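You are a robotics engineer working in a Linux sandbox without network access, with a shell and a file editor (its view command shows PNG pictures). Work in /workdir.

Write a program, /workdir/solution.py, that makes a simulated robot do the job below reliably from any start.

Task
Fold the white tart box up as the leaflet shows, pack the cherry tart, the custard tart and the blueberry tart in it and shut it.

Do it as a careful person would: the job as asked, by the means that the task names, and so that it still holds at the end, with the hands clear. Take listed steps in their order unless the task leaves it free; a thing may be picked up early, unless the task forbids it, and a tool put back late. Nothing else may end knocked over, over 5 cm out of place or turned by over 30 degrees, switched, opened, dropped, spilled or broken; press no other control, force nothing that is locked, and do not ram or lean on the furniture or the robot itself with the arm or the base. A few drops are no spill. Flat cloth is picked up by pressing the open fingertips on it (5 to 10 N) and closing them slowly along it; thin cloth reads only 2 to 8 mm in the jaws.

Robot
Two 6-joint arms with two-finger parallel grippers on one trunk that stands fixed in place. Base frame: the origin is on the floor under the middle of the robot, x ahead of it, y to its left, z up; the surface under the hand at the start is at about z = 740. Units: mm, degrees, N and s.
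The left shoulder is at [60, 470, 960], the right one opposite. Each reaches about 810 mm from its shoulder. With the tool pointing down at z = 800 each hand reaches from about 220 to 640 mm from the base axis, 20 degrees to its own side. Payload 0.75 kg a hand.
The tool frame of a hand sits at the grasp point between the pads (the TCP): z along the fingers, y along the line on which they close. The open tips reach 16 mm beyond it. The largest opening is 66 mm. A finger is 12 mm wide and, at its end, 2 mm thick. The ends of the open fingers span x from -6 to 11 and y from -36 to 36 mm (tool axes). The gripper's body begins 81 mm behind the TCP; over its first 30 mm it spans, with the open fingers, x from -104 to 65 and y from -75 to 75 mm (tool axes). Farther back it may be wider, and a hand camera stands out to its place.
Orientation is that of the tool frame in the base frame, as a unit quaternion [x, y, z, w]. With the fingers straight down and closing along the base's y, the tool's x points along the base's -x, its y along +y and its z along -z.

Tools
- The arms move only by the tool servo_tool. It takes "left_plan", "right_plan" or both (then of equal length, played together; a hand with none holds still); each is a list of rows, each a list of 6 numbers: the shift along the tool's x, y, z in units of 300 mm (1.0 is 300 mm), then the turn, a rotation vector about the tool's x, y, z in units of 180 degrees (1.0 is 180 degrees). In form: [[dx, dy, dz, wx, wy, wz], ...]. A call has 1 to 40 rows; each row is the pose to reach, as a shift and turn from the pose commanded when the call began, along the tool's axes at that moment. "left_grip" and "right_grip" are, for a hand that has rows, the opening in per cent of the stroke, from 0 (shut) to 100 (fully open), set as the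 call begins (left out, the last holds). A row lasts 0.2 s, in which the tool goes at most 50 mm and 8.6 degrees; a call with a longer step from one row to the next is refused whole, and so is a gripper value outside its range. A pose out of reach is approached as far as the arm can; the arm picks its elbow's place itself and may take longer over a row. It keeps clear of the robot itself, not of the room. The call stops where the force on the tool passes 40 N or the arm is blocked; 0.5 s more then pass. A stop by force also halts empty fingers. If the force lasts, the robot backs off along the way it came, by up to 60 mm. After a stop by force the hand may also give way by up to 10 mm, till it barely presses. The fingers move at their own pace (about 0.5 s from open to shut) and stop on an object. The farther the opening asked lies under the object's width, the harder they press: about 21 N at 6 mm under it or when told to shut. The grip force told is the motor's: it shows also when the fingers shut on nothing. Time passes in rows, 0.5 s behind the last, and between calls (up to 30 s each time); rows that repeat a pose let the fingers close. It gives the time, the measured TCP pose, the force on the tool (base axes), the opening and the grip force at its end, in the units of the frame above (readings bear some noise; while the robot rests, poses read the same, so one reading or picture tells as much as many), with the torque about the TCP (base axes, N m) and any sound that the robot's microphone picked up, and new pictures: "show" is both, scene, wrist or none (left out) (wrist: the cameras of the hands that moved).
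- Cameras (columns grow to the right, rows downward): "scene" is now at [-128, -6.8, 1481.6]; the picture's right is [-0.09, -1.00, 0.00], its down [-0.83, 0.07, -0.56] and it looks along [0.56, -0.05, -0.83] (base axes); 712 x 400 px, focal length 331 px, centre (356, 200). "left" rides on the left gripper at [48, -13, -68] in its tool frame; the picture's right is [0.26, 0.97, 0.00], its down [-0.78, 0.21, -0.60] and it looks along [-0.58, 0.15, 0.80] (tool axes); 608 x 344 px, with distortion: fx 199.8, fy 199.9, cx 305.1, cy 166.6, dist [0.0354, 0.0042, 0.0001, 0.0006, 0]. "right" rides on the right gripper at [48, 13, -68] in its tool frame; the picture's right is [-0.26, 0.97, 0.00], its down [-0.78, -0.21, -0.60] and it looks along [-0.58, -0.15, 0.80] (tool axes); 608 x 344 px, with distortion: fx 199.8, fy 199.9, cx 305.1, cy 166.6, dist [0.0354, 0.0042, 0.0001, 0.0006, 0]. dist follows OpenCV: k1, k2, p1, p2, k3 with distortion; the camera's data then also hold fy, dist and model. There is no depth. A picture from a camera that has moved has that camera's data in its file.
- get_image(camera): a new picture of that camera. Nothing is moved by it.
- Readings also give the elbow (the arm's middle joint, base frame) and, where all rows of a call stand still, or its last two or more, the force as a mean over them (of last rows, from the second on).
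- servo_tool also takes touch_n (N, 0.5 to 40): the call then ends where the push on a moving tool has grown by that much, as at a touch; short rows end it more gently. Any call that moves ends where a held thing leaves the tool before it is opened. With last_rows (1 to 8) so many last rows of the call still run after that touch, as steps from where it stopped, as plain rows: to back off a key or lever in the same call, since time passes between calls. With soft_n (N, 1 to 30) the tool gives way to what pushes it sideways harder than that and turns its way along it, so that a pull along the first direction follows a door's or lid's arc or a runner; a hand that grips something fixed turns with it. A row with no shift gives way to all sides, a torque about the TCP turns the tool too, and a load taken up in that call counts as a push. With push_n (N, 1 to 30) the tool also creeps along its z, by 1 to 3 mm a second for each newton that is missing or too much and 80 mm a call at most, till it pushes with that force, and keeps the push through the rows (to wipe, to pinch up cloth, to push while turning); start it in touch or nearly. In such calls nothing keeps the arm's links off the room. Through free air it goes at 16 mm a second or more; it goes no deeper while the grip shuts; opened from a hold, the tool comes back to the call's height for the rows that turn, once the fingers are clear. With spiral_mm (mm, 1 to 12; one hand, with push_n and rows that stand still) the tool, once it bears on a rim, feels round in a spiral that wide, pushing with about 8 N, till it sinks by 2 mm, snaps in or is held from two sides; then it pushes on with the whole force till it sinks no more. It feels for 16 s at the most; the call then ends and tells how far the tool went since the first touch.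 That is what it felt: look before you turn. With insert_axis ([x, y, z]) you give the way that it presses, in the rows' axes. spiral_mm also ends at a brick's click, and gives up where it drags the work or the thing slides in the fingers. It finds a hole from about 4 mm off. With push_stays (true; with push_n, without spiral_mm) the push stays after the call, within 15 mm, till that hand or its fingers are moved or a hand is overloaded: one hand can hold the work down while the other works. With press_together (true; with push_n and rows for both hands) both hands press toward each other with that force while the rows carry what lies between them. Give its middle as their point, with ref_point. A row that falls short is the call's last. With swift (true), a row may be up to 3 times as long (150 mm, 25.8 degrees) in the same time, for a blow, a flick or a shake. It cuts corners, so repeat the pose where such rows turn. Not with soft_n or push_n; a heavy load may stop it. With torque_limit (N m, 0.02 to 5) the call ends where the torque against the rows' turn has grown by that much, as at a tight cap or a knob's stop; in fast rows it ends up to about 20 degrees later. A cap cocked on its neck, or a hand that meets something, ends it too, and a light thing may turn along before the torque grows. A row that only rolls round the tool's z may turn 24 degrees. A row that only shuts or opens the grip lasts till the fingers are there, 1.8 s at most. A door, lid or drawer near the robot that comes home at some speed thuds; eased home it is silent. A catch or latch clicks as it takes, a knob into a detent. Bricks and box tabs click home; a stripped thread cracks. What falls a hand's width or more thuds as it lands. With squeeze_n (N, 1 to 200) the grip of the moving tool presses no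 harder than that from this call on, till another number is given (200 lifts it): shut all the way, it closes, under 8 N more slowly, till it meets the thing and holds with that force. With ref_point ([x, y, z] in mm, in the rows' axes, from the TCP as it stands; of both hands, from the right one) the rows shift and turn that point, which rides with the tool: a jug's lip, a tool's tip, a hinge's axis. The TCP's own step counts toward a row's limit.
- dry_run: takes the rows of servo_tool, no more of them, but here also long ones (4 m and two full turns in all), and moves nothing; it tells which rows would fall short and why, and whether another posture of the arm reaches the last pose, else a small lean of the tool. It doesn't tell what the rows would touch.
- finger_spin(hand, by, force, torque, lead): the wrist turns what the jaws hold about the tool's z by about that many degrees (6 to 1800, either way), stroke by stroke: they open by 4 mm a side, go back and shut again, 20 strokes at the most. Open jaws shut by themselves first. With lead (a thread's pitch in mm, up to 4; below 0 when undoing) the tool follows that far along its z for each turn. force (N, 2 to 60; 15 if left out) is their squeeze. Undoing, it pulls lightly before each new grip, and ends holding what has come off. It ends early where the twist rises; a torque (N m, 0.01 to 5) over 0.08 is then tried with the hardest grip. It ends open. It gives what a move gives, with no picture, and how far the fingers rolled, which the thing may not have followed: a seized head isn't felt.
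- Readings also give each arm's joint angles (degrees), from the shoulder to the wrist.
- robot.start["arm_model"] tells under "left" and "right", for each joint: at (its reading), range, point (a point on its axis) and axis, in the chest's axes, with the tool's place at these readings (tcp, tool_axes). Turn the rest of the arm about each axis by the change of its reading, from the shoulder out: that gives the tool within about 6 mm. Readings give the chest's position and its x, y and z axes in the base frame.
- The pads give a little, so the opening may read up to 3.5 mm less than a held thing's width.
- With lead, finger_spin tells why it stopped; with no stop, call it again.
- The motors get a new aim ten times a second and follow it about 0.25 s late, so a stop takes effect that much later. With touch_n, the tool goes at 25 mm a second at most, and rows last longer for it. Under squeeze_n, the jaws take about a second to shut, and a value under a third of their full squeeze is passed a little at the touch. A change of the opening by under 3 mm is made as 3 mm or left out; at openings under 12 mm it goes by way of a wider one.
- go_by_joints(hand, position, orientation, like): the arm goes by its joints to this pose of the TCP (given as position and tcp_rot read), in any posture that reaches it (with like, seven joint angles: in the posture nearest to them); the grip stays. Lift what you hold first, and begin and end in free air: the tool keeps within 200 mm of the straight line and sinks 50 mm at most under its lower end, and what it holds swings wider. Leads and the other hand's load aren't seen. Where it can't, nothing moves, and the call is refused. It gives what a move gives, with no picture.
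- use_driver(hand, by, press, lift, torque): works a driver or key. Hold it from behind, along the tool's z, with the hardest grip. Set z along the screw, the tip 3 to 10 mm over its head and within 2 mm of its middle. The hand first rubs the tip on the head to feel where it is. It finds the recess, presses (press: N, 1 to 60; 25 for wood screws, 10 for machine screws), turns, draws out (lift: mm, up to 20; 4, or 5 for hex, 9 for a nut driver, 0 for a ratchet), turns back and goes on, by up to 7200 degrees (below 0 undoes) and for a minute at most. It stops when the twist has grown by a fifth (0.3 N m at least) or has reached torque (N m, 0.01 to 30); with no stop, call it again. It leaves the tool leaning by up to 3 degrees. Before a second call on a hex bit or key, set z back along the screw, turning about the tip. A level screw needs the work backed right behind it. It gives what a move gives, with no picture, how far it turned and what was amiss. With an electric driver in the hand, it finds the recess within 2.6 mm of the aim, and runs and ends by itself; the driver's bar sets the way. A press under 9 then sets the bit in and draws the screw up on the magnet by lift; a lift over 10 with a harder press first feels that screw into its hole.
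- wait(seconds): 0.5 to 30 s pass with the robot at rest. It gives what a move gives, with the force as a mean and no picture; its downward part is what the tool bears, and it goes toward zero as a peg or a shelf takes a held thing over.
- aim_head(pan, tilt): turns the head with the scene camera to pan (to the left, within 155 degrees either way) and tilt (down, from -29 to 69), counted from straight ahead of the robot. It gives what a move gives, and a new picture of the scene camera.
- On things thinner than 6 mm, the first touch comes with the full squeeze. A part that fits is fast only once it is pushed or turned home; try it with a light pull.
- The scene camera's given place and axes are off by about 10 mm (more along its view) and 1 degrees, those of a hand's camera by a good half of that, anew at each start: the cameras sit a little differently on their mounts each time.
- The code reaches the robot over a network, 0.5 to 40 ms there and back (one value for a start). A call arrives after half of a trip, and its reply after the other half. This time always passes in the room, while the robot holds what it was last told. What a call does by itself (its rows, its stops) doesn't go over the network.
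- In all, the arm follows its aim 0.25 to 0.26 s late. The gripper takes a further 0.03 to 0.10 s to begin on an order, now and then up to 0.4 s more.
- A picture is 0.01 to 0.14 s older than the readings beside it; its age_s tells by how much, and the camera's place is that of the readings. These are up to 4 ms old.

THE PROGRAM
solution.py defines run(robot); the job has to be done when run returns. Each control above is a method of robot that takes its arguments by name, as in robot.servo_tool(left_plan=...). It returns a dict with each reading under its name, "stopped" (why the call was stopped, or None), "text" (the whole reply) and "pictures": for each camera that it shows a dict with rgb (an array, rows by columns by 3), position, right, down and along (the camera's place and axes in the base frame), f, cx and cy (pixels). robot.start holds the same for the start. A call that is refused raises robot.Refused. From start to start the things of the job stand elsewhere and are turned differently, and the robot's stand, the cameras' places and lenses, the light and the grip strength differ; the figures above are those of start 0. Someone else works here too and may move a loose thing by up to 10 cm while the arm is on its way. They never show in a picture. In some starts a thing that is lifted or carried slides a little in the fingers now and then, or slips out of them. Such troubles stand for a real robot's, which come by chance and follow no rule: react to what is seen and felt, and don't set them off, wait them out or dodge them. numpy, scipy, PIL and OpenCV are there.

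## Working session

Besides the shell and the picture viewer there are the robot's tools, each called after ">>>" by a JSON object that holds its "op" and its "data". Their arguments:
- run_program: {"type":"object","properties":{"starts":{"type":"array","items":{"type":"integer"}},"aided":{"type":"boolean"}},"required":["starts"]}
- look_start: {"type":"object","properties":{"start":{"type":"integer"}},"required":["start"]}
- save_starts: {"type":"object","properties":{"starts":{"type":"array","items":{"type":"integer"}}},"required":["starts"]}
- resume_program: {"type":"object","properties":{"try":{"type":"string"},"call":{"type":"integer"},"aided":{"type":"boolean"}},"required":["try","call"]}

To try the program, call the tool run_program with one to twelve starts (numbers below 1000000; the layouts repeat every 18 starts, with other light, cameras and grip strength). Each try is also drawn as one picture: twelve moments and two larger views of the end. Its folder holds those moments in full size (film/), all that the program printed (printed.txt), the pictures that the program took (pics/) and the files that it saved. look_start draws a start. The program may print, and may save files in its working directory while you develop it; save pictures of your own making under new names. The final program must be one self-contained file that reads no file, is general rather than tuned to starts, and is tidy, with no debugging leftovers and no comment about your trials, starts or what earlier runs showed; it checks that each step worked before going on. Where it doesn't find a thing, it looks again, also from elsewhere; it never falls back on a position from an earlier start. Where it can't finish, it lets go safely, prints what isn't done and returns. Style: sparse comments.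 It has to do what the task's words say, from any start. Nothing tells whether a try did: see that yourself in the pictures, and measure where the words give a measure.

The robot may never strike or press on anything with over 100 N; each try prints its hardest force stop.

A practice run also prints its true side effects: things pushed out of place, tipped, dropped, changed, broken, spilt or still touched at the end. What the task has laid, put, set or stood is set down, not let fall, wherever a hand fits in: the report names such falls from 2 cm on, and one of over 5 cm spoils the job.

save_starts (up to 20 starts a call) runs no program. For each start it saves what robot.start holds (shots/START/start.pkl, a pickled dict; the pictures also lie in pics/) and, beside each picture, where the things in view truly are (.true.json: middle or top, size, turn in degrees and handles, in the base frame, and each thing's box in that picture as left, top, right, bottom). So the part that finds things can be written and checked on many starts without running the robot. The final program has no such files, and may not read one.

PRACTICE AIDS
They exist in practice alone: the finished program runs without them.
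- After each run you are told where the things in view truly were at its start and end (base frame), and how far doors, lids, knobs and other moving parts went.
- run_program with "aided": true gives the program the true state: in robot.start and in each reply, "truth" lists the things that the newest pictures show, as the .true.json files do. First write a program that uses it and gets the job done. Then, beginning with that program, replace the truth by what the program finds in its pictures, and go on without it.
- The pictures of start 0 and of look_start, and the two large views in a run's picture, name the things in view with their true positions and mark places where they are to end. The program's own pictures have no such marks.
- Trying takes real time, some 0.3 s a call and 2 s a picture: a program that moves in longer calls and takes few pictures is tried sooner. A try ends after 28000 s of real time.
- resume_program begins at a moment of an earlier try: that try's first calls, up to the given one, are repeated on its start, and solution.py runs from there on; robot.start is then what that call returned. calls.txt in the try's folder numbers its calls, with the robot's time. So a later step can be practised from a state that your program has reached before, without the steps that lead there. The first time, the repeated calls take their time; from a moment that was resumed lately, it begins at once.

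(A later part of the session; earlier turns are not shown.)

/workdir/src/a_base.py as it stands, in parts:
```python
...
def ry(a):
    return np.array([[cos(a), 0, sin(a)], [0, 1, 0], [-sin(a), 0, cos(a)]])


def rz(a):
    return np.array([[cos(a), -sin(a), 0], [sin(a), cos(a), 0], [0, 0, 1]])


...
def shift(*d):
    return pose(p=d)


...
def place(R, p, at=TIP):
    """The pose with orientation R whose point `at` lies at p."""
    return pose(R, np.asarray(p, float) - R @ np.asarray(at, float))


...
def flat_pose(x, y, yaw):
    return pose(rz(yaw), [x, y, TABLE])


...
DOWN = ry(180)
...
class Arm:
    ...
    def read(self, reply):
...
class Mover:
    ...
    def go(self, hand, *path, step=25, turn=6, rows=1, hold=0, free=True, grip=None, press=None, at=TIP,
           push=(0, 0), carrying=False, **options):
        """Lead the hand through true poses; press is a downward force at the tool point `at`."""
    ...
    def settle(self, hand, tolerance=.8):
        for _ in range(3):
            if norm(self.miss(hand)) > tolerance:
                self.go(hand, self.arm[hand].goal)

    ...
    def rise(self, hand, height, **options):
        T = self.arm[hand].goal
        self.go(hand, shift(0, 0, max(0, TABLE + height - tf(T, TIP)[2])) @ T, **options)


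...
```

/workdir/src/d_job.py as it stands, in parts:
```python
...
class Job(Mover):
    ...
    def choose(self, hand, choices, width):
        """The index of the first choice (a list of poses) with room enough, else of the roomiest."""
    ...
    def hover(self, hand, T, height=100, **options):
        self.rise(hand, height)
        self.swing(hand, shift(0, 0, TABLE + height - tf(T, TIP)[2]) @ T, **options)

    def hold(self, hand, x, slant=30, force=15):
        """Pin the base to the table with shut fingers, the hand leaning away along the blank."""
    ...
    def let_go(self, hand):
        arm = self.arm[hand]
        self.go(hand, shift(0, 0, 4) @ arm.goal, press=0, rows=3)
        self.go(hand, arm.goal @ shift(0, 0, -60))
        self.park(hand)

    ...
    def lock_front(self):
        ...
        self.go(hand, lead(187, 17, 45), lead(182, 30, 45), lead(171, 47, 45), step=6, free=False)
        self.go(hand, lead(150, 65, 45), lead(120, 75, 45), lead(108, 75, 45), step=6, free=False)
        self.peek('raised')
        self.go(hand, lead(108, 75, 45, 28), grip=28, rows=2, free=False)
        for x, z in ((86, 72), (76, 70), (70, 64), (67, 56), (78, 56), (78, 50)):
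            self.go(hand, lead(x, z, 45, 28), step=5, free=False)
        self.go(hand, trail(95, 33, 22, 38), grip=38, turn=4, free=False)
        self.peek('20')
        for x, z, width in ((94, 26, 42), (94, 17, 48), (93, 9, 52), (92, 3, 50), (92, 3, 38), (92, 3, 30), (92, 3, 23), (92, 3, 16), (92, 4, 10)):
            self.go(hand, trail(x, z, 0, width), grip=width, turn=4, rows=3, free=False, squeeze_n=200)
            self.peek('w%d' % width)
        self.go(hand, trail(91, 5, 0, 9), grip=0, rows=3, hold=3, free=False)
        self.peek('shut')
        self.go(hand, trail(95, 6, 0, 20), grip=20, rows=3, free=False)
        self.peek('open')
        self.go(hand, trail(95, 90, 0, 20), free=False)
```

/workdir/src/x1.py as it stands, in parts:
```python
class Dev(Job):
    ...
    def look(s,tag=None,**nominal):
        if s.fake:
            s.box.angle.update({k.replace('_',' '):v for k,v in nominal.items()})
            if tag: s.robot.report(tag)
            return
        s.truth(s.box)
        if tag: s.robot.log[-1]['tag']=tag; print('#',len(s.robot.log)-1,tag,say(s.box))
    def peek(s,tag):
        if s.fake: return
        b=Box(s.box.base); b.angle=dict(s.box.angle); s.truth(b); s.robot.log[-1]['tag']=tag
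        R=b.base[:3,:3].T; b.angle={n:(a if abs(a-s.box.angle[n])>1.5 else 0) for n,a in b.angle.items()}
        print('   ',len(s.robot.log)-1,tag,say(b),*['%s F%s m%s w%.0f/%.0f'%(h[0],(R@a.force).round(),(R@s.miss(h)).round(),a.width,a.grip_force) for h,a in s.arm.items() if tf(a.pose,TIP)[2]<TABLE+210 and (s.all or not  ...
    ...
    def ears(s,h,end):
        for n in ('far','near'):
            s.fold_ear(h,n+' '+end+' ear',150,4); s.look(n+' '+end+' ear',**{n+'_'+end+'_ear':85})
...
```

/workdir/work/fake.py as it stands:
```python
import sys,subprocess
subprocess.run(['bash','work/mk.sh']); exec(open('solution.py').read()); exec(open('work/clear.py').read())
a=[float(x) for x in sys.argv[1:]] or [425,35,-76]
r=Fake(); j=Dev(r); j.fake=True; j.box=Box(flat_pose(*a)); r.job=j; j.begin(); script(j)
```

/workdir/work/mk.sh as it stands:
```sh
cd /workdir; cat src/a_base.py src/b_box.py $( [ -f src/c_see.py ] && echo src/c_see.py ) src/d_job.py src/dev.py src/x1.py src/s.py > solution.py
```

>>> {"op": "resume_program", "data": {"try": "044_start8", "call": 432, "aided": true}}

```text
start 8: the program ran to its end; ended at 650 s after 46 calls; force stops 0; side effects: tart box is still touched; tart box inner is still touched; picture: runs/046_start8/film.png
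truly, at the start (base frame, mm): white tart box middle [397.0, 5.0, 741.0], turned -4.0 degrees; cherry tart middle [278.0, -252.0, 751.0], turned 103.0 degrees; white tart box inside top [397.0, 6.0, 743.0], turned -4.0 degrees; custard tart middle [487.0, -296.0, 751.0], turned 114.0 degrees; blueberry tart middle [589.0, -265.0, 751.0], turned 117.0 degrees; white tart box left side middle [286.0, 12.0, 741.0], turned to -0.0 degrees (shut 90.0, open 0.0); white tart box left back ear middle [294.0, 127.0, 741.0], turned to 0.0 degrees (shut 90.0, open 0.0); white tart box left front ear middle [279.0, -103.0, 741.0], turned to -0.0 degrees (shut 90.0, open 0.0); white tart box back wall middle [404.0, 120.0, 741.0], turned to -0.0 degrees (shut 90.0, open 0.0); white tart box inner wall middle [385.0, -170.0, 741.0], turned to -0.0 degrees (shut 90.0, open 0.0); white tart box front wall middle [389.0, -111.0, 741.0], turned to -0.0 degrees (shut 90.0, open 0.0); white tart box wall top middle [387.0, -141.0, 741.0], turned to -0.0 degrees (shut 90.0, open 0.0); white tart box left lid wing middle [312.0, 240.0, 741.0], turned to 0.0 degrees (shut 90.0, open 0.0); white tart box right side middle [507.0, -3.0, 741.0], turned to -0.0 degrees (shut 90.0, open 0.0); white tart box lid middle [411.0, 230.0, 741.0], turned to 0.0 degrees (shut 90.0, open 0.0); white tart box right back ear middle [514.0, 112.0, 741.0], turned to 0.0 degrees (shut 90.0, open 0.0)
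truly, at the end (base frame, mm): white tart box middle [396.0, -23.0, 741.0], turned 14.0 degrees; cherry tart middle [278.0, -252.0, 751.0], turned 103.0 degrees; white tart box inside top [396.0, -22.0, 743.0], turned 14.0 degrees; custard tart middle [485.0, -288.0, 751.0], turned 114.0 degrees; blueberry tart middle [589.0, -265.0, 751.0], turned 117.0 degrees; white tart box inner wall middle [421.0, -121.0, 822.0], turned to 16.9 degrees (shut 90.0, open 0.0); white tart box back wall middle [368.0, 89.0, 741.0], turned to 0.0 degrees (shut 90.0, open 0.0); white tart box wall top middle [423.0, -129.0, 794.0], turned to 23.2 degrees (shut 90.0, open 0.0); white tart box front wall middle [420.0, -119.0, 766.0], turned to 68.1 degrees (shut 90.0, open 0.0); white tart box right front ear middle [470.0, -94.0, 768.0], turned to 88.4 degrees (shut 90.0, open 0.0); white tart box left side middle [314.0, -44.0, 768.0], turned to 90.0 degrees (shut 90.0, open 0.0); white tart box right side middle [477.0, -3.0, 768.0], turned to 90.0 degrees (shut 90.0, open 0.0); white tart box left front ear middle [364.0, -121.0, 768.0], turned to 88.4 degrees (shut 90.0, open 0.0); white tart box left back ear middle [271.0, 59.0, 768.0], turned to -34.3 degrees (shut 90.0, open 0.0); white tart box right back ear middle [468.0, 107.0, 768.0], turned to -37.2 degrees (shut 90.0, open 0.0); white tart box lid middle [340.0, 196.0, 742.0], turned to -0.0 degrees (shut 90.0, open 0.0)
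truly, parts that move: white tart box left side turns from 90 (shut) to 0 (open) degrees: -0 at the start, -0 to 90 on the way, 90 at the end; white tart box left back ear turns from 90 (shut) to 0 (open) degrees: 0 at the start, -34.3 to 0 on the way, -34.3 at the end; white tart box left front ear turns from 90 (shut) to 0 (open) degrees: -0 at the start, -0 to 94.9 on the way, 88.4 at the end; white tart box back wall turns from 90 (shut) to 0 (open) degrees: -0 at the start, -0 to -0 on the way, 0 at the end; white tart box inner wall turns from 90 (shut) to 0 (open) degrees: -0 at the start, -0 to 37.2 on the way, 16.9 at the end; white tart box front wall turns from 90 (shut) to 0 (open) degrees: -0 at the start, -0 to 90.6 on the way, 68.1 at the end; white tart box wall top turns from 90 (shut) to 0 (open) degrees: -0 at the start, -2.4 to 96.6 on the way, 23.2 at the end; white tart box left lid wing turns from 90 (shut) to 0 (open) degrees: 0 at the start, 0 to 0 on the way, 0 at the end
# 3 begin (396.1 -24.4 -76.0) top=1 inn=18 ns=85 nfe=85 nbe=-34 fs=87 fw=95 ffe=86 fbe=-37
    11 raised (395.6 -24.3 -76.0) fro=63 top=7 inn=28 r F[ 2. -3.  2.] m[ 7.  3. -2.] w0/24
    20 20 (395.8 -23.6 -75.8) fro=91 top=68 inn=36 nfe=95 ffe=94 r F[ 3. -3.  7.] m[4. 6. 5.] w38/1
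    22 w42 (395.8 -23.6 -75.8) fro=90 top=93 inn=36 ns=90 nfe=93 fs=90 ffe=93 r F[ 1. -2.  3.] m[-3.  0.  3.] w42/0
    24 w48 (395.8 -23.6 -75.8) fro=90 top=97 inn=37 ns=90 nfe=90 fs=90 ffe=90 r F[ 1. -2.  4.] m[-2.  0.  2.] w48/0
    26 w52 (395.8 -23.6 -75.8) fro=78 top=50 ns=90 nfe=89 fs=90 ffe=89 r F[ 4. -2.  2.] m[ 3.  1. -1.] w52/1
    28 w50 (395.8 -23.6 -75.8) fro=80 top=49 ns=90 nfe=89 fs=90 ffe=89 r F[ 3. -1.  2.] m[ 2.  3. -1.] w50/0
  NOTE 29 stopped in row 3 (right hand): the held thing left the tool
    32 w38 (395.8 -23.6 -75.8) fro=78 top=49 inn=20 ns=90 nfe=89 fs=90 ffe=89 r F[ 0.  2. -2.] m[3. 4. 4.] w38/1
    34 w30 (395.8 -23.6 -75.8) fro=80 top=40 inn=15 ns=90 nfe=89 fs=90 ffe=89 r F[-2.  3. -2.] m[1. 4. 5.] w30/1
    36 w23 (395.8 -23.6 -75.8) fro=78 top=29 inn=21 ns=90 nfe=89 fs=90 ffe=89 r F[ 0.  4. -0.] m[2. 5. 9.] w25/10
    38 w16 (395.8 -23.6 -75.8) fro=79 top=21 inn=22 ns=90 nfe=89 fs=90 ffe=89 r F[1. 1. 2.] m[ 2.  5. 13.] w19/16
    40 w10 (395.8 -23.6 -75.8) fro=81 top=13 inn=20 ns=90 nfe=89 fs=90 ffe=89 r F[1. 0. 8.] m[ 0.  5. 15.] w13/18
    42 shut (396.0 -23.4 -75.7) fro=89 top=-2 inn=11 ns=90 nfe=90 fs=90 ffe=90 r F[ 5. -6.  2.] m[ 1.  6. 20.] w2/32
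    44 open (396.0 -23.4 -75.7) fro=80 top=15 inn=14 ns=90 nfe=89 fs=90 ffe=89 r F[ 3. -3.  1.] m[-0. 11. 20.] w20/1
# 46 locked (396.0 -23.4 -75.7) fro=68 top=23 inn=17 ns=90 nfe=88 nbe=-34 fs=90 fw=95 ffe=88 fbe=-37
```

```bash
cd /workdir; python3 - <<'E'
s=open('src/d_job.py').read()
s=s.replace("((94, 26, 42), (94, 17, 48), (93, 9, 52), (92, 3, 50), (92, 3, 38), (92, 3, 30), (92, 3, 23), (92, 3, 16), (92, 4, 10))",
"((94, 25, 42), (93, 15, 35), (92, 8, 30), (92, 2, 30), (92, 3, 23), (92, 3, 16), (92, 4, 10))")
open('src/d_job.py','w').write(s)
E
bash work/mk.sh
```

```text
(no output)
```

>>> {"op": "resume_program", "data": {"try": "044_start8", "call": 432, "aided": true}}

```text
start 8: the program ran to its end; ended at 648 s after 42 calls; force stops 0; side effects: tart box is still touched; picture: runs/047_start8/film.png
truly, at the start (base frame, mm): white tart box middle [397.0, 5.0, 741.0], turned -4.0 degrees; cherry tart middle [278.0, -252.0, 751.0], turned 103.0 degrees; white tart box inside top [397.0, 6.0, 743.0], turned -4.0 degrees; custard tart middle [487.0, -296.0, 751.0], turned 114.0 degrees; blueberry tart middle [589.0, -265.0, 751.0], turned 117.0 degrees; white tart box left side middle [286.0, 12.0, 741.0], turned to -0.0 degrees (shut 90.0, open 0.0); white tart box left back ear middle [294.0, 127.0, 741.0], turned to 0.0 degrees (shut 90.0, open 0.0); white tart box left front ear middle [279.0, -103.0, 741.0], turned to -0.0 degrees (shut 90.0, open 0.0); white tart box back wall middle [404.0, 120.0, 741.0], turned to -0.0 degrees (shut 90.0, open 0.0); white tart box inner wall middle [385.0, -170.0, 741.0], turned to -0.0 degrees (shut 90.0, open 0.0); white tart box front wall middle [389.0, -111.0, 741.0], turned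 to -0.0 degrees (shut 90.0, open 0.0); white tart box wall top middle [387.0, -141.0, 741.0], turned to -0.0 degrees (shut 90.0, open 0.0); white tart box left lid wing middle [312.0, 240.0, 741.0], turned to 0.0 degrees (shut 90.0, open 0.0); white tart box right side middle [507.0, -3.0, 741.0], turned to -0.0 degrees (shut 90.0, open 0.0); white tart box lid middle [411.0, 230.0, 741.0], turned to 0.0 degrees (shut 90.0, open 0.0); white tart box right back ear middle [514.0, 112.0, 741.0], turned to 0.0 degrees (shut 90.0, open 0.0)
truly, at the end (base frame, mm): white tart box middle [396.0, -23.0, 741.0], turned 14.0 degrees; cherry tart middle [278.0, -252.0, 751.0], turned 103.0 degrees; white tart box inside top [396.0, -22.0, 743.0], turned 14.0 degrees; custard tart middle [485.0, -289.0, 751.0], turned 114.0 degrees; blueberry tart middle [589.0, -265.0, 751.0], turned 117.0 degrees; white tart box back wall middle [368.0, 89.0, 742.0], turned to 0.1 degrees (shut 90.0, open 0.0); white tart box wall top middle [417.0, -107.0, 796.0], turned to 69.7 degrees (shut 90.0, open 0.0); white tart box inner wall middle [416.0, -103.0, 771.0], turned to 108.4 degrees (shut 90.0, open 0.0); white tart box front wall middle [418.0, -110.0, 768.0], turned to 89.8 degrees (shut 90.0, open 0.0); white tart box left side middle [315.0, -44.0, 768.0], turned to 90.0 degrees (shut 90.0, open 0.0); white tart box right side middle [477.0, -3.0, 768.0], turned to 90.0 degrees (shut 90.0, open 0.0); white tart box left back ear middle [271.0, 59.0, 768.0], turned to -34.3 degrees (shut 90.0, open 0.0); white tart box right back ear middle [468.0, 107.0, 768.0], turned to -37.2 degrees (shut 90.0, open 0.0); white tart box lid middle [340.0, 196.0, 742.0], turned to -0.1 degrees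 (shut 90.0, open 0.0); white tart box right lid wing middle [415.0, 219.0, 762.0], turned to 94.6 degrees (shut 90.0, open 0.0); white tart box left lid wing middle [264.0, 180.0, 762.0], turned to 93.3 degrees (shut 90.0, open 0.0)
truly, parts that move: white tart box left side turns from 90 (shut) to 0 (open) degrees: -0 at the start, -0 to 90 on the way, 90 at the end; white tart box left back ear turns from 90 (shut) to 0 (open) degrees: 0 at the start, -34.3 to 0 on the way, -34.3 at the end; white tart box left front ear turns from 90 (shut) to 0 (open) degrees: -0 at the start, -0 to 94.6 on the way, 89.6 at the end; white tart box back wall turns from 90 (shut) to 0 (open) degrees: -0 at the start, -0 to 0.3 on the way, 0.1 at the end; white tart box inner wall turns from 90 (shut) to 0 (open) degrees: -0 at the start, -0 to 109.9 on the way, 108.4 at the end; white tart box front wall turns from 90 (shut) to 0 (open) degrees: -0 at the start, -0 to 90.6 on the way, 89.8 at the end; white tart box wall top turns from 90 (shut) to 0 (open) degrees: -0 at the start, -0 to 97.2 on the way, 69.7 at the end; white tart box left lid wing turns from 90 (shut) to 0 (open) degrees: 0 at the start, 0 to 93.3 on the way, 93.3 at the end
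# 3 begin (396.0 -24.4 -76.0) top=1 inn=18 ns=85 nfe=85 nbe=-34 fs=87 fw=95 ffe=86 fbe=-37
    11 raised (395.8 -23.9 -75.9) fro=62 top=7 inn=28 r F[ 4. -2.  1.] m[7. 4. 0.] w0/24
    20 20 (395.8 -23.6 -75.8) fro=91 top=65 inn=36 nfe=95 ffe=93 r F[ 2. -3.  6.] m[2. 7. 6.] w38/0
    22 w42 (395.8 -23.6 -75.8) fro=90 top=91 inn=38 ns=89 nfe=93 fs=89 ffe=93 r F[ 2. -2.  4.] m[-3.  2.  4.] w42/0
  NOTE 23 stopped in row 3 (right hand): the held thing left the tool
    26 w35 (395.8 -23.8 -75.8) fro=90 top=97 inn=47 ns=90 nfe=90 fs=90 ffe=90 r F[-0.  0.  5.] m[-3.  1.  5.] w34/2
    28 w30 (396.0 -23.6 -75.7) fro=90 top=97 inn=56 ns=90 nfe=90 fs=90 ffe=90 r F[ 1. -1.  4.] m[-2.  4.  9.] w28/3
    30 w30 (396.0 -23.6 -75.7) fro=90 top=97 inn=57 ns=90 nfe=90 fs=90 ffe=90 r F[-0. -1.  5.] m[-2.  4. 11.] w28/1
    32 w23 (396.0 -23.4 -75.7) fro=89 top=96 inn=64 ns=90 nfe=90 fs=90 ffe=90 r F[-4.  5. -2.] m[-4.  4. 10.] w24/7
    34 w16 (396.0 -23.4 -75.7) fro=89 top=84 inn=82 ns=90 nfe=90 fs=90 ffe=90 r F[-3.  4. -3.] m[-5.  5. 10.] w19/16
    36 w10 (396.0 -23.4 -75.7) fro=90 top=70 inn=107 ns=90 nfe=90 fs=90 ffe=90 r F[-5.  6. -2.] m[-4.  5. 10.] w11/9
    38 shut (396.0 -23.4 -75.7) fro=90 top=70 inn=110 ns=90 nfe=90 fs=90 ffe=90 r F[ 1. -1. -6.] m[-3.  5.  9.] w8/32
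    40 open (396.0 -23.4 -75.7) fro=90 top=70 inn=108 ns=90 nfe=90 fs=90 ffe=90 r F[-1.  0. -1.] m[-4.  8. 12.] w20/0
# 42 locked (396.0 -23.4 -75.7) fro=90 top=70 inn=108 ns=90 nfe=90 nbe=-34 fs=90 fw=95 ffe=90 fbe=-37
```

```bash
cd /workdir; cat >> src/d_job.py <<'E'

    def press_down(self, hand, x, z, force):
        """Press on the box with both open fingertips."""
        choices = [self.box.base @ place(ry(slant) @ DOWN @ rz(spin), [x, 0, z])
                   for slant in (0, 10, 20) for spin in (0, 180)]
        T = choices[self.choose(hand, [[shift(0, 0, 40) @ T, T] for T in choices], 50)]
        self.hover(hand, T, z + 35, grip=50, squeeze_n=200)
        self.go(hand, shift(0, 0, 9) @ T)
        self.settle(hand)
        self.go(hand, T, press=force, rows=5, hold=3)
        self.peek('pressed')
        self.go(hand, shift(0, 0, 6) @ T, press=0, rows=2)
        self.rise(hand, z + 45)
E
cat > src/s.py <<'E'
def script(s):
    if s.fake: s.box.base=flat_pose(396,-23,-76); s.box.angle.update({'near side':90,'far side':90,'near wing':93,'far wing':95,'flap':60,'inner':108,'top':70,'front':90,'near front ear':90,'far front ear':90,'near back ear':-35,'far back ear':-35}); s.hold('left',-50)
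    s.all=True
    s.let_go('left')
    s.touching=('front','top','inner','near front ear','far front ear')
    s.press_down('right',84,56,15); s.look('ridge'); s.all=False
    s.hold('right',20); s.look('held')
    s.ears('left','back')
E
python3 work/fake.py
```

```text
ridge                  t= 22 
held                   t= 27 
far back ear           t= 54 joint 11 l J2 | hands 8 cam
near back ear          t= 78 hands 24 cam | deck 20 l cam
```

```bash
cd /workdir && ls && ls src work && wc -l src/* && cat work/mk.sh && cat src/a_base.py
```

```text
pics
runs
shots
solution.py
src
start0
work
src:
a_base.py
b_box.py
d_job.py
dev.py
s.py
x1.py

work:
a.png
b.png
c.png
clear.py
e1.py
fake.py
fit5.pkl
fit5b.pkl
geo.py
kin.py
lib0.py
lib1.py
m0.png
m1.png
m2.png
map.py
mk.sh
rect.png
show.py
t1.py
t2.py
t3.py
t4.py
t5.py
t6.py
t7.py
tr.py
vis0.py
vis1.py
zoom.py
  374 src/a_base.py
   77 src/b_box.py
  311 src/d_job.py
   39 src/dev.py
    8 src/s.py
   63 src/x1.py
  872 total
cd /workdir; cat src/a_base.py src/b_box.py $( [ -f src/c_see.py ] && echo src/c_see.py ) src/d_job.py src/dev.py src/x1.py src/s.py > solution.py
import cv2
import numpy as np
from scipy.ndimage import map_coordinates
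from scipy.spatial.transform import Rotation

rad, deg, norm = np.radians, np.degrees, np.linalg.norm
TABLE = 740.
SIGN = {'left': -1, 'right': 1}
OTHER = {'left': 'right', 'right': 'left'}
TIP = np.array([2.5, 0, 15.5])


class Failed(Exception):
    pass


# ---------------------------------------------------------------- poses

def unit(v):
    return np.asarray(v, float) / norm(v)


def cos(a):
    return np.cos(rad(a))


def sin(a):
    return np.sin(rad(a))


def rx(a):
    return np.array([[1, 0, 0], [0, cos(a), -sin(a)], [0, sin(a), cos(a)]])


def ry(a):
    return np.array([[cos(a), 0, sin(a)], [0, 1, 0], [-sin(a), 0, cos(a)]])


def rz(a):
    return np.array([[cos(a), -sin(a), 0], [sin(a), cos(a), 0], [0, 0, 1]])


def rotv(v):
    return cv2.Rodrigues(rad(np.asarray(v, float)))[0]


def logr(R):
    return deg(Rotation.from_matrix(R).as_rotvec())


def pose(R=np.eye(3), p=(0, 0, 0)):
    T = np.eye(4)
    T[:3, :3], T[:3, 3] = R, p
    return T


def shift(*d):
    return pose(p=d)


def inv(T):
    return pose(T[:3, :3].T, -T[:3, :3].T @ T[:3, 3])


def tf(T, P):
    return np.asarray(P, float) @ T[:3, :3].T + T[:3, 3]


def place(R, p, at=TIP):
    """The pose with orientation R whose point `at` lies at p."""
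    return pose(R, np.asarray(p, float) - R @ np.asarray(at, float))


def blend(A, B, t, at=TIP):
    R = A[:3, :3] @ rotv(logr(A[:3, :3].T @ B[:3, :3]) * t)
    return place(R, tf(A, at) * (1 - t) + tf(B, at) * t, at)


def apart(A, B, at=TIP):
    return norm(tf(A, at) - tf(B, at)), norm(logr(A[:3, :3].T @ B[:3, :3]))


def flat_pose(x, y, yaw):
    return pose(rz(yaw), [x, y, TABLE])


def yaw_of(T):
    return deg(np.arctan2(T[1, 0], T[0, 0]))


def wrap(a):
    return (a + 180) % 360 - 180


DOWN = ry(180)


# ---------------------------------------------------------------- arms

Q_MIN = np.array([-175, -104, 2, -175, -105, -175])
Q_MAX = np.array([175, 70, 178, 175, 126, 175])
STIFFNESS = np.array([.75, 3.5, 3.6, .8, 1.9, .2])  # N m per degree


def shoulder(hand):
    return np.array([60, -470. * SIGN[hand], 960])


def chain(hand, q):
    """Tool pose, and a point and the axis of each joint."""
    s, p0 = SIGN[hand], shoulder(hand)
    R1 = rz(s * q[0])
    R2 = R1 @ ry(q[1])
    R3 = R2 @ ry(q[2])
    R4 = R3 @ rz(s * q[3])
    R5 = R4 @ ry(q[4])
    R6 = R5 @ rz(s * q[5])
    p1 = p0 + R2 @ [59.55, 0, 300]
    p2 = p1 + R3[:, 2] * 300
    axes = np.array([[0, 0, s], R1[:, 1], R2[:, 1], s * R3[:, 2], R4[:, 1], s * R5[:, 2]])
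    return pose(R6, p2 + R6[:, 2] * 199.8), np.array([p0, p0, p1, p2, p2, p2]), axes


def fk(hand, q):
    return chain(hand, q)[0]


def ik(hand, T):
    s = SIGN[hand]
    w = T[:3, 3] - T[:3, 2] * 199.8 - shoulder(hand)
    upper, kink = np.hypot(59.55, 300), np.arctan2(59.55, 300)
    c = (w @ w - upper ** 2 - 300 ** 2) / (600 * upper)
    if abs(c) > 1:
        return None
    bend = np.arccos(c)
    rise = np.arctan2(np.hypot(w[0], w[1]), w[2]) - np.arctan2(300 * np.sin(bend), upper + 300 * c)
    q1, q2, q3 = deg([np.arctan2(w[1], w[0]), rise - kink, bend + kink])
    M = (rz(q1) @ ry(q2 + q3)).T @ T[:3, :3]
    q4, q5, q6 = deg([np.arctan2(M[1, 2], M[0, 2]), np.arccos(np.clip(M[2, 2], -1, 1)),
                      np.arctan2(M[2, 1], -M[2, 0])])
    return np.array([s * q1, q2, q3, s * q4, q5, s * q6])


def joint_margin(hand, T):
    q = ik(hand, T)
    return -99 if q is None else min((q - Q_MIN).min(), (Q_MAX - q).min())


def gravity_torque(hand, q):
    T, P, A = chain(hand, q)
    masses = ((P[0] + P[2]) / 2, .8, 1), ((P[2] + P[3]) / 2, .8, 2), (tf(T, [-8, 0, -130]), .9, 5)
    return sum(m * (np.arange(6) <= last) * (A * np.cross(p - P, [0, 0, -.00981])).sum(1)
               for p, m, last in masses)


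def read_pose(reply, hand):
    return pose(Rotation.from_quat(reply[hand + '_tcp_rot']).as_matrix(), reply[hand + '_position'])


class Arm:
    """One arm: where it truly is, and what to command so that it gets to a goal."""

    def __init__(self, hand):
        self.hand = hand
        self.cal = np.zeros(18)  # joint offsets, sag per N m, camera mount
        # A joint trails its command by a constant, by its weight, and by friction.
        self.lag = np.c_[np.zeros(6), [0, .05, 0, 0, 0, 0], [.15, .5, .45, .15, .4, .25], [0, .04, .04, 0, 0, 0]]
        spread = ([.05, 0, .1, 0], [.2, .05, .2, .03], [.2, .08, .2, .05], [.1, .3, .1, 0], [.1, .3, .2, 0],
                  [.1, 0, .1, 0])
        self.lag_cov = np.array([np.diag(np.square(s)) for s in spread])
        self.sense = np.zeros(6)
        self.load, self.press, self.trim = np.zeros(6), 0, 0
        self.command = self.goal = None

    def read(self, reply):
        self.q = np.delete(reply[self.hand + '_joint angles'], 2).astype(float)
        told = read_pose(reply, self.hand)
        for _ in range(2):
            T, P, A = chain(self.hand, self.q)
            J = np.r_[np.cross(A, T[:3, 3] - P).T, A.T * 100]
            miss = np.r_[told[:3, 3] - T[:3, 3], 100 * rad(logr(told[:3, :3] @ T[:3, :3].T))]
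            self.q += deg(np.linalg.solve(J.T @ J + np.eye(6) * 100, J.T @ miss))
        self.width, self.grip_force = reply[self.hand + '_gripper_width'], reply[self.hand + '_finger_force']
        self.force = np.array(reply.get(self.hand + '_mean force', reply[self.hand + '_force']))

    def error(self, q, cal=None):
        cal = self.cal if cal is None else cal
        return cal[:6] + cal[6:12] * gravity_torque(self.hand, q)

    @property
    def pose(self):
        return fk(self.hand, self.q + self.error(self.q))

    def solve(self, T):
        q = ik(self.hand, T)
        if q is None:
            raise Failed('a pose is out of reach')
        return q - self.error(q)

    def lag_terms(self, q):
        G = gravity_torque(self.hand, q)
        return np.c_[np.ones(6), G, -self.sense, -self.sense * abs(G)]

    def give(self, q, load):
        """How far the joints yield to a force (load[:3]) exerted at a tool point (load[3:])."""
        T, P, A = chain(self.hand, q)
        return np.cross(A, tf(T, load[3:]) - P) @ load[:3] / 1000 / STIFFNESS

    def downward(self, q, strain):
        """The downward force that a strain of the joints amounts to."""
        T, P, A = chain(self.hand, q)
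        J = np.r_[np.cross(A, T[:3, 3] - P).T / 1000, A.T * .1]
        return -np.linalg.solve(J @ J.T + np.eye(6) * 1e-4, J @ (strain * STIFFNESS))[2]

    def commands(self, path, load, free):
        """Poses to command along a path, and the joints that end up sliding."""
        pressing = load[:3].any()
        loaded = pressing or self.load[:3].any()
        last = self.q if free else self.solve(self.goal)
        run, out = np.zeros(6), []
        for i, T in enumerate(path):
            q = self.solve(T)
            step, last, t = q - last, q, (i + 1) / len(path)
            self.sense = np.clip(self.sense * (.5 if pressing else 1) + step / (.1 if loaded else .05), -1, 1)
            run = np.where(run * step > 0, run + step, step)
            lag = self.lag_terms(q) * self.lag
            give = self.give(q, self.load) * (1 - t) + self.give(q, load) * t
            if pressing:
                # What is added against friction must neither lift the hand off nor trip the force stop.
                press, added = self.downward(q, give), -self.downward(q, lag[:, 2:].sum(1))
                excess = added - np.clip(added, -.15 * press, max(0, min(.25 * press, 27 - press)))
                give += self.give(q, np.r_[0, 0, excess, load[3:]])
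            out.append(fk(self.hand, q - lag.sum(1) + give))
        self.goal, self.load = path[-1], load
        return out, abs(run) > .6

    def learn(self, sliding):
        terms, seen = self.lag_terms(self.q), self.q - ik(self.hand, self.command)
        for j in np.flatnonzero(sliding):
            P, h = self.lag_cov[j], terms[j]
            gain = P @ h / (h @ P @ h + .01)
            self.lag[j] += gain * np.clip(seen[j] - h @ self.lag[j], -.6, .6)
            P += np.diag([.0005, 0, .0005, 0]) - np.outer(gain, h @ P)


class Stopped(Failed):
    pass


def divide(start, path, step, turn, at=TIP, least=1):
    out = []
    for T in path:
        far, angle = apart(start, T, at)
        n = int(max(least, np.ceil(far / step - 1e-6), np.ceil(angle / turn - 1e-6)))
        out += [blend(start, T, (i + 1) / n, at) for i in range(n)]
        start = T
    return out


class Mover:
    def __init__(self, robot):
        self.robot = robot
        self.arm = {hand: Arm(hand) for hand in SIGN}
        self.take(robot.start)

    def take(self, reply):
        self.reply = reply
        for arm in self.arm.values():
            arm.read(reply)
        return reply

    def anchor(self, hand):
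        """Make the commanded pose known by commanding the present one."""
        arm = self.arm[hand]
        T = fk(hand, arm.q)
        self.take(self.robot.go_by_joints(hand=hand, position=T[:3, 3].tolist(),
                                          orientation=Rotation.from_matrix(T[:3, :3]).as_quat().tolist(),
                                          like=np.insert(arm.q, 2, 0).tolist()))
        arm.command, arm.goal, arm.load = T, arm.pose, np.zeros(6)

    def go(self, hand, *path, step=25, turn=6, rows=1, hold=0, free=True, grip=None, press=None, at=TIP,
           push=(0, 0), carrying=False, **options):
        """Lead the hand through true poses; press is a downward force at the tool point `at`."""
        arm = self.arm[hand]
        if press and arm.press:
            felt = norm(arm.force)
            arm.trim = .8 * arm.trim + np.clip(felt, .85 * arm.press, 30) - felt
            arm.trim = np.clip(arm.trim, -.6 * press, .3 * press)
        elif press is not None:
            arm.trim = 0
        if press is not None:
            arm.press = press
        load = arm.load if press is None else np.r_[push, -press - arm.trim, at]
        free = free and not load[:3].any() and not arm.load[:3].any()
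        if press:
            rows = max(rows, int(abs(arm.solve(path[-1]) - arm.solve(arm.goal)).max() / 5 / len(path)))
        commands, sliding = arm.commands(divide(arm.goal, path, step, turn, least=rows), load, free)
        plan = divide(arm.command, commands, 48, 8.3, at=(0, 0, 0)) + commands[-1:] * hold
        if grip is not None:
            options[hand + '_grip'] = float(np.clip(grip / .66, 0, 100))
        while plan:
            part, plan = plan[:40], plan[40:]
            steps = [inv(arm.command) @ T for T in part]
            options[hand + '_plan'] = [(D[:3, 3] / 300).tolist() + (logr(D[:3, :3]) / 180).tolist() for D in steps]
            reply = self.take(self.robot.servo_tool(**options))
            arm.command = read_pose(reply, hand) if reply['stopped'] else part[-1]
            if reply['stopped']:
                other = self.arm[OTHER[hand]]
                other.command = read_pose(reply, other.hand)
                if other.press:
                    self.go(other.hand, other.goal)
            if 'left the tool' in (reply['stopped'] or '') and not carrying:
                nearest = np.argmin([sum(apart(arm.command, T)) for T in part])
                plan = divide(arm.command, part[nearest:] + plan, 48, 8.3, at=(0, 0, 0))
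            elif reply['stopped'] or 'out of reach' in reply['text']:
                arm.command, arm.goal, arm.load, arm.press = read_pose(reply, hand), arm.pose, np.zeros(6), 0
                raise Stopped('the %s hand was stopped (%s)' % (hand, reply['stopped'] or 'out of reach'))
        if free:
            arm.learn(sliding)

    def miss(self, hand, at=TIP):
        arm = self.arm[hand]
        return tf(arm.pose, at) - tf(arm.goal, at)

    def settle(self, hand, tolerance=.8):
        for _ in range(3):
            if norm(self.miss(hand)) > tolerance:
                self.go(hand, self.arm[hand].goal)

    def insist(self, hand, at=TIP, limit=12, tolerance=1.):
        """Push on until a tool point is where it should be, against what resists it."""
        arm = self.arm[hand]
        goal, extra = arm.goal, np.zeros(3)
        for _ in range(4):
            miss = tf(goal, at) - tf(arm.pose, at)
            if norm(miss) < tolerance or norm(extra) > limit - .1:
                break
            extra += miss
            extra *= min(1, limit / norm(extra))
            self.go(hand, shift(*extra) @ goal, free=False, rows=2)

    def rise(self, hand, height, **options):
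        T = self.arm[hand].goal
        self.go(hand, shift(0, 0, max(0, TABLE + height - tf(T, TIP)[2])) @ T, **options)


# ---------------------------------------------------------------- clearance

def hand_blocks(hand, width):
    """The gripper as blocks (low corner, high corner) in the tool frame."""
    w, y = width / 2, 13 * SIGN[hand]
    blocks = [[(-37, -75, -108), (17, 75, -78)], [(-40, -35, -215), (30, 35, -108)],
              [(17, y - 22, -110), (65, y + 22, -66)], [(-118, -25, -145), (-37, 25, -95)]]
    for back, front, half, thick in ((0, 15.5, 7, 5), (-16, 0, 13, 11), (-36, -16, 20, 18), (-78, -36, 28, 26)):
        blocks += [[(-half, w, back), (half, w + thick, front)], [(-half, -w - thick, back), (half, -w, front)]]
    return np.array(blocks, float)


GRID = np.stack(np.meshgrid(*[[0, .5, 1]] * 3), -1).reshape(-1, 1, 3)
DECK = np.array([[(-400, -605, 0), (185, 605, 833)]], float)


def block_points(blocks):
    return (blocks[:, 0] + GRID * (blocks[:, 1] - blocks[:, 0])).reshape(-1, 3)


def block_gap(blocks, points):
    outside = np.maximum(blocks[:, None, 0] - points, points - blocks[:, None, 1])
    return (norm(np.maximum(outside, 0), axis=-1) + np.minimum(outside.max(-1), 0)).min()


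def forearm(hand, T):
    _, P, _ = chain(hand, ik(hand, T))
    return np.linspace(P[2], P[3], 8)
```

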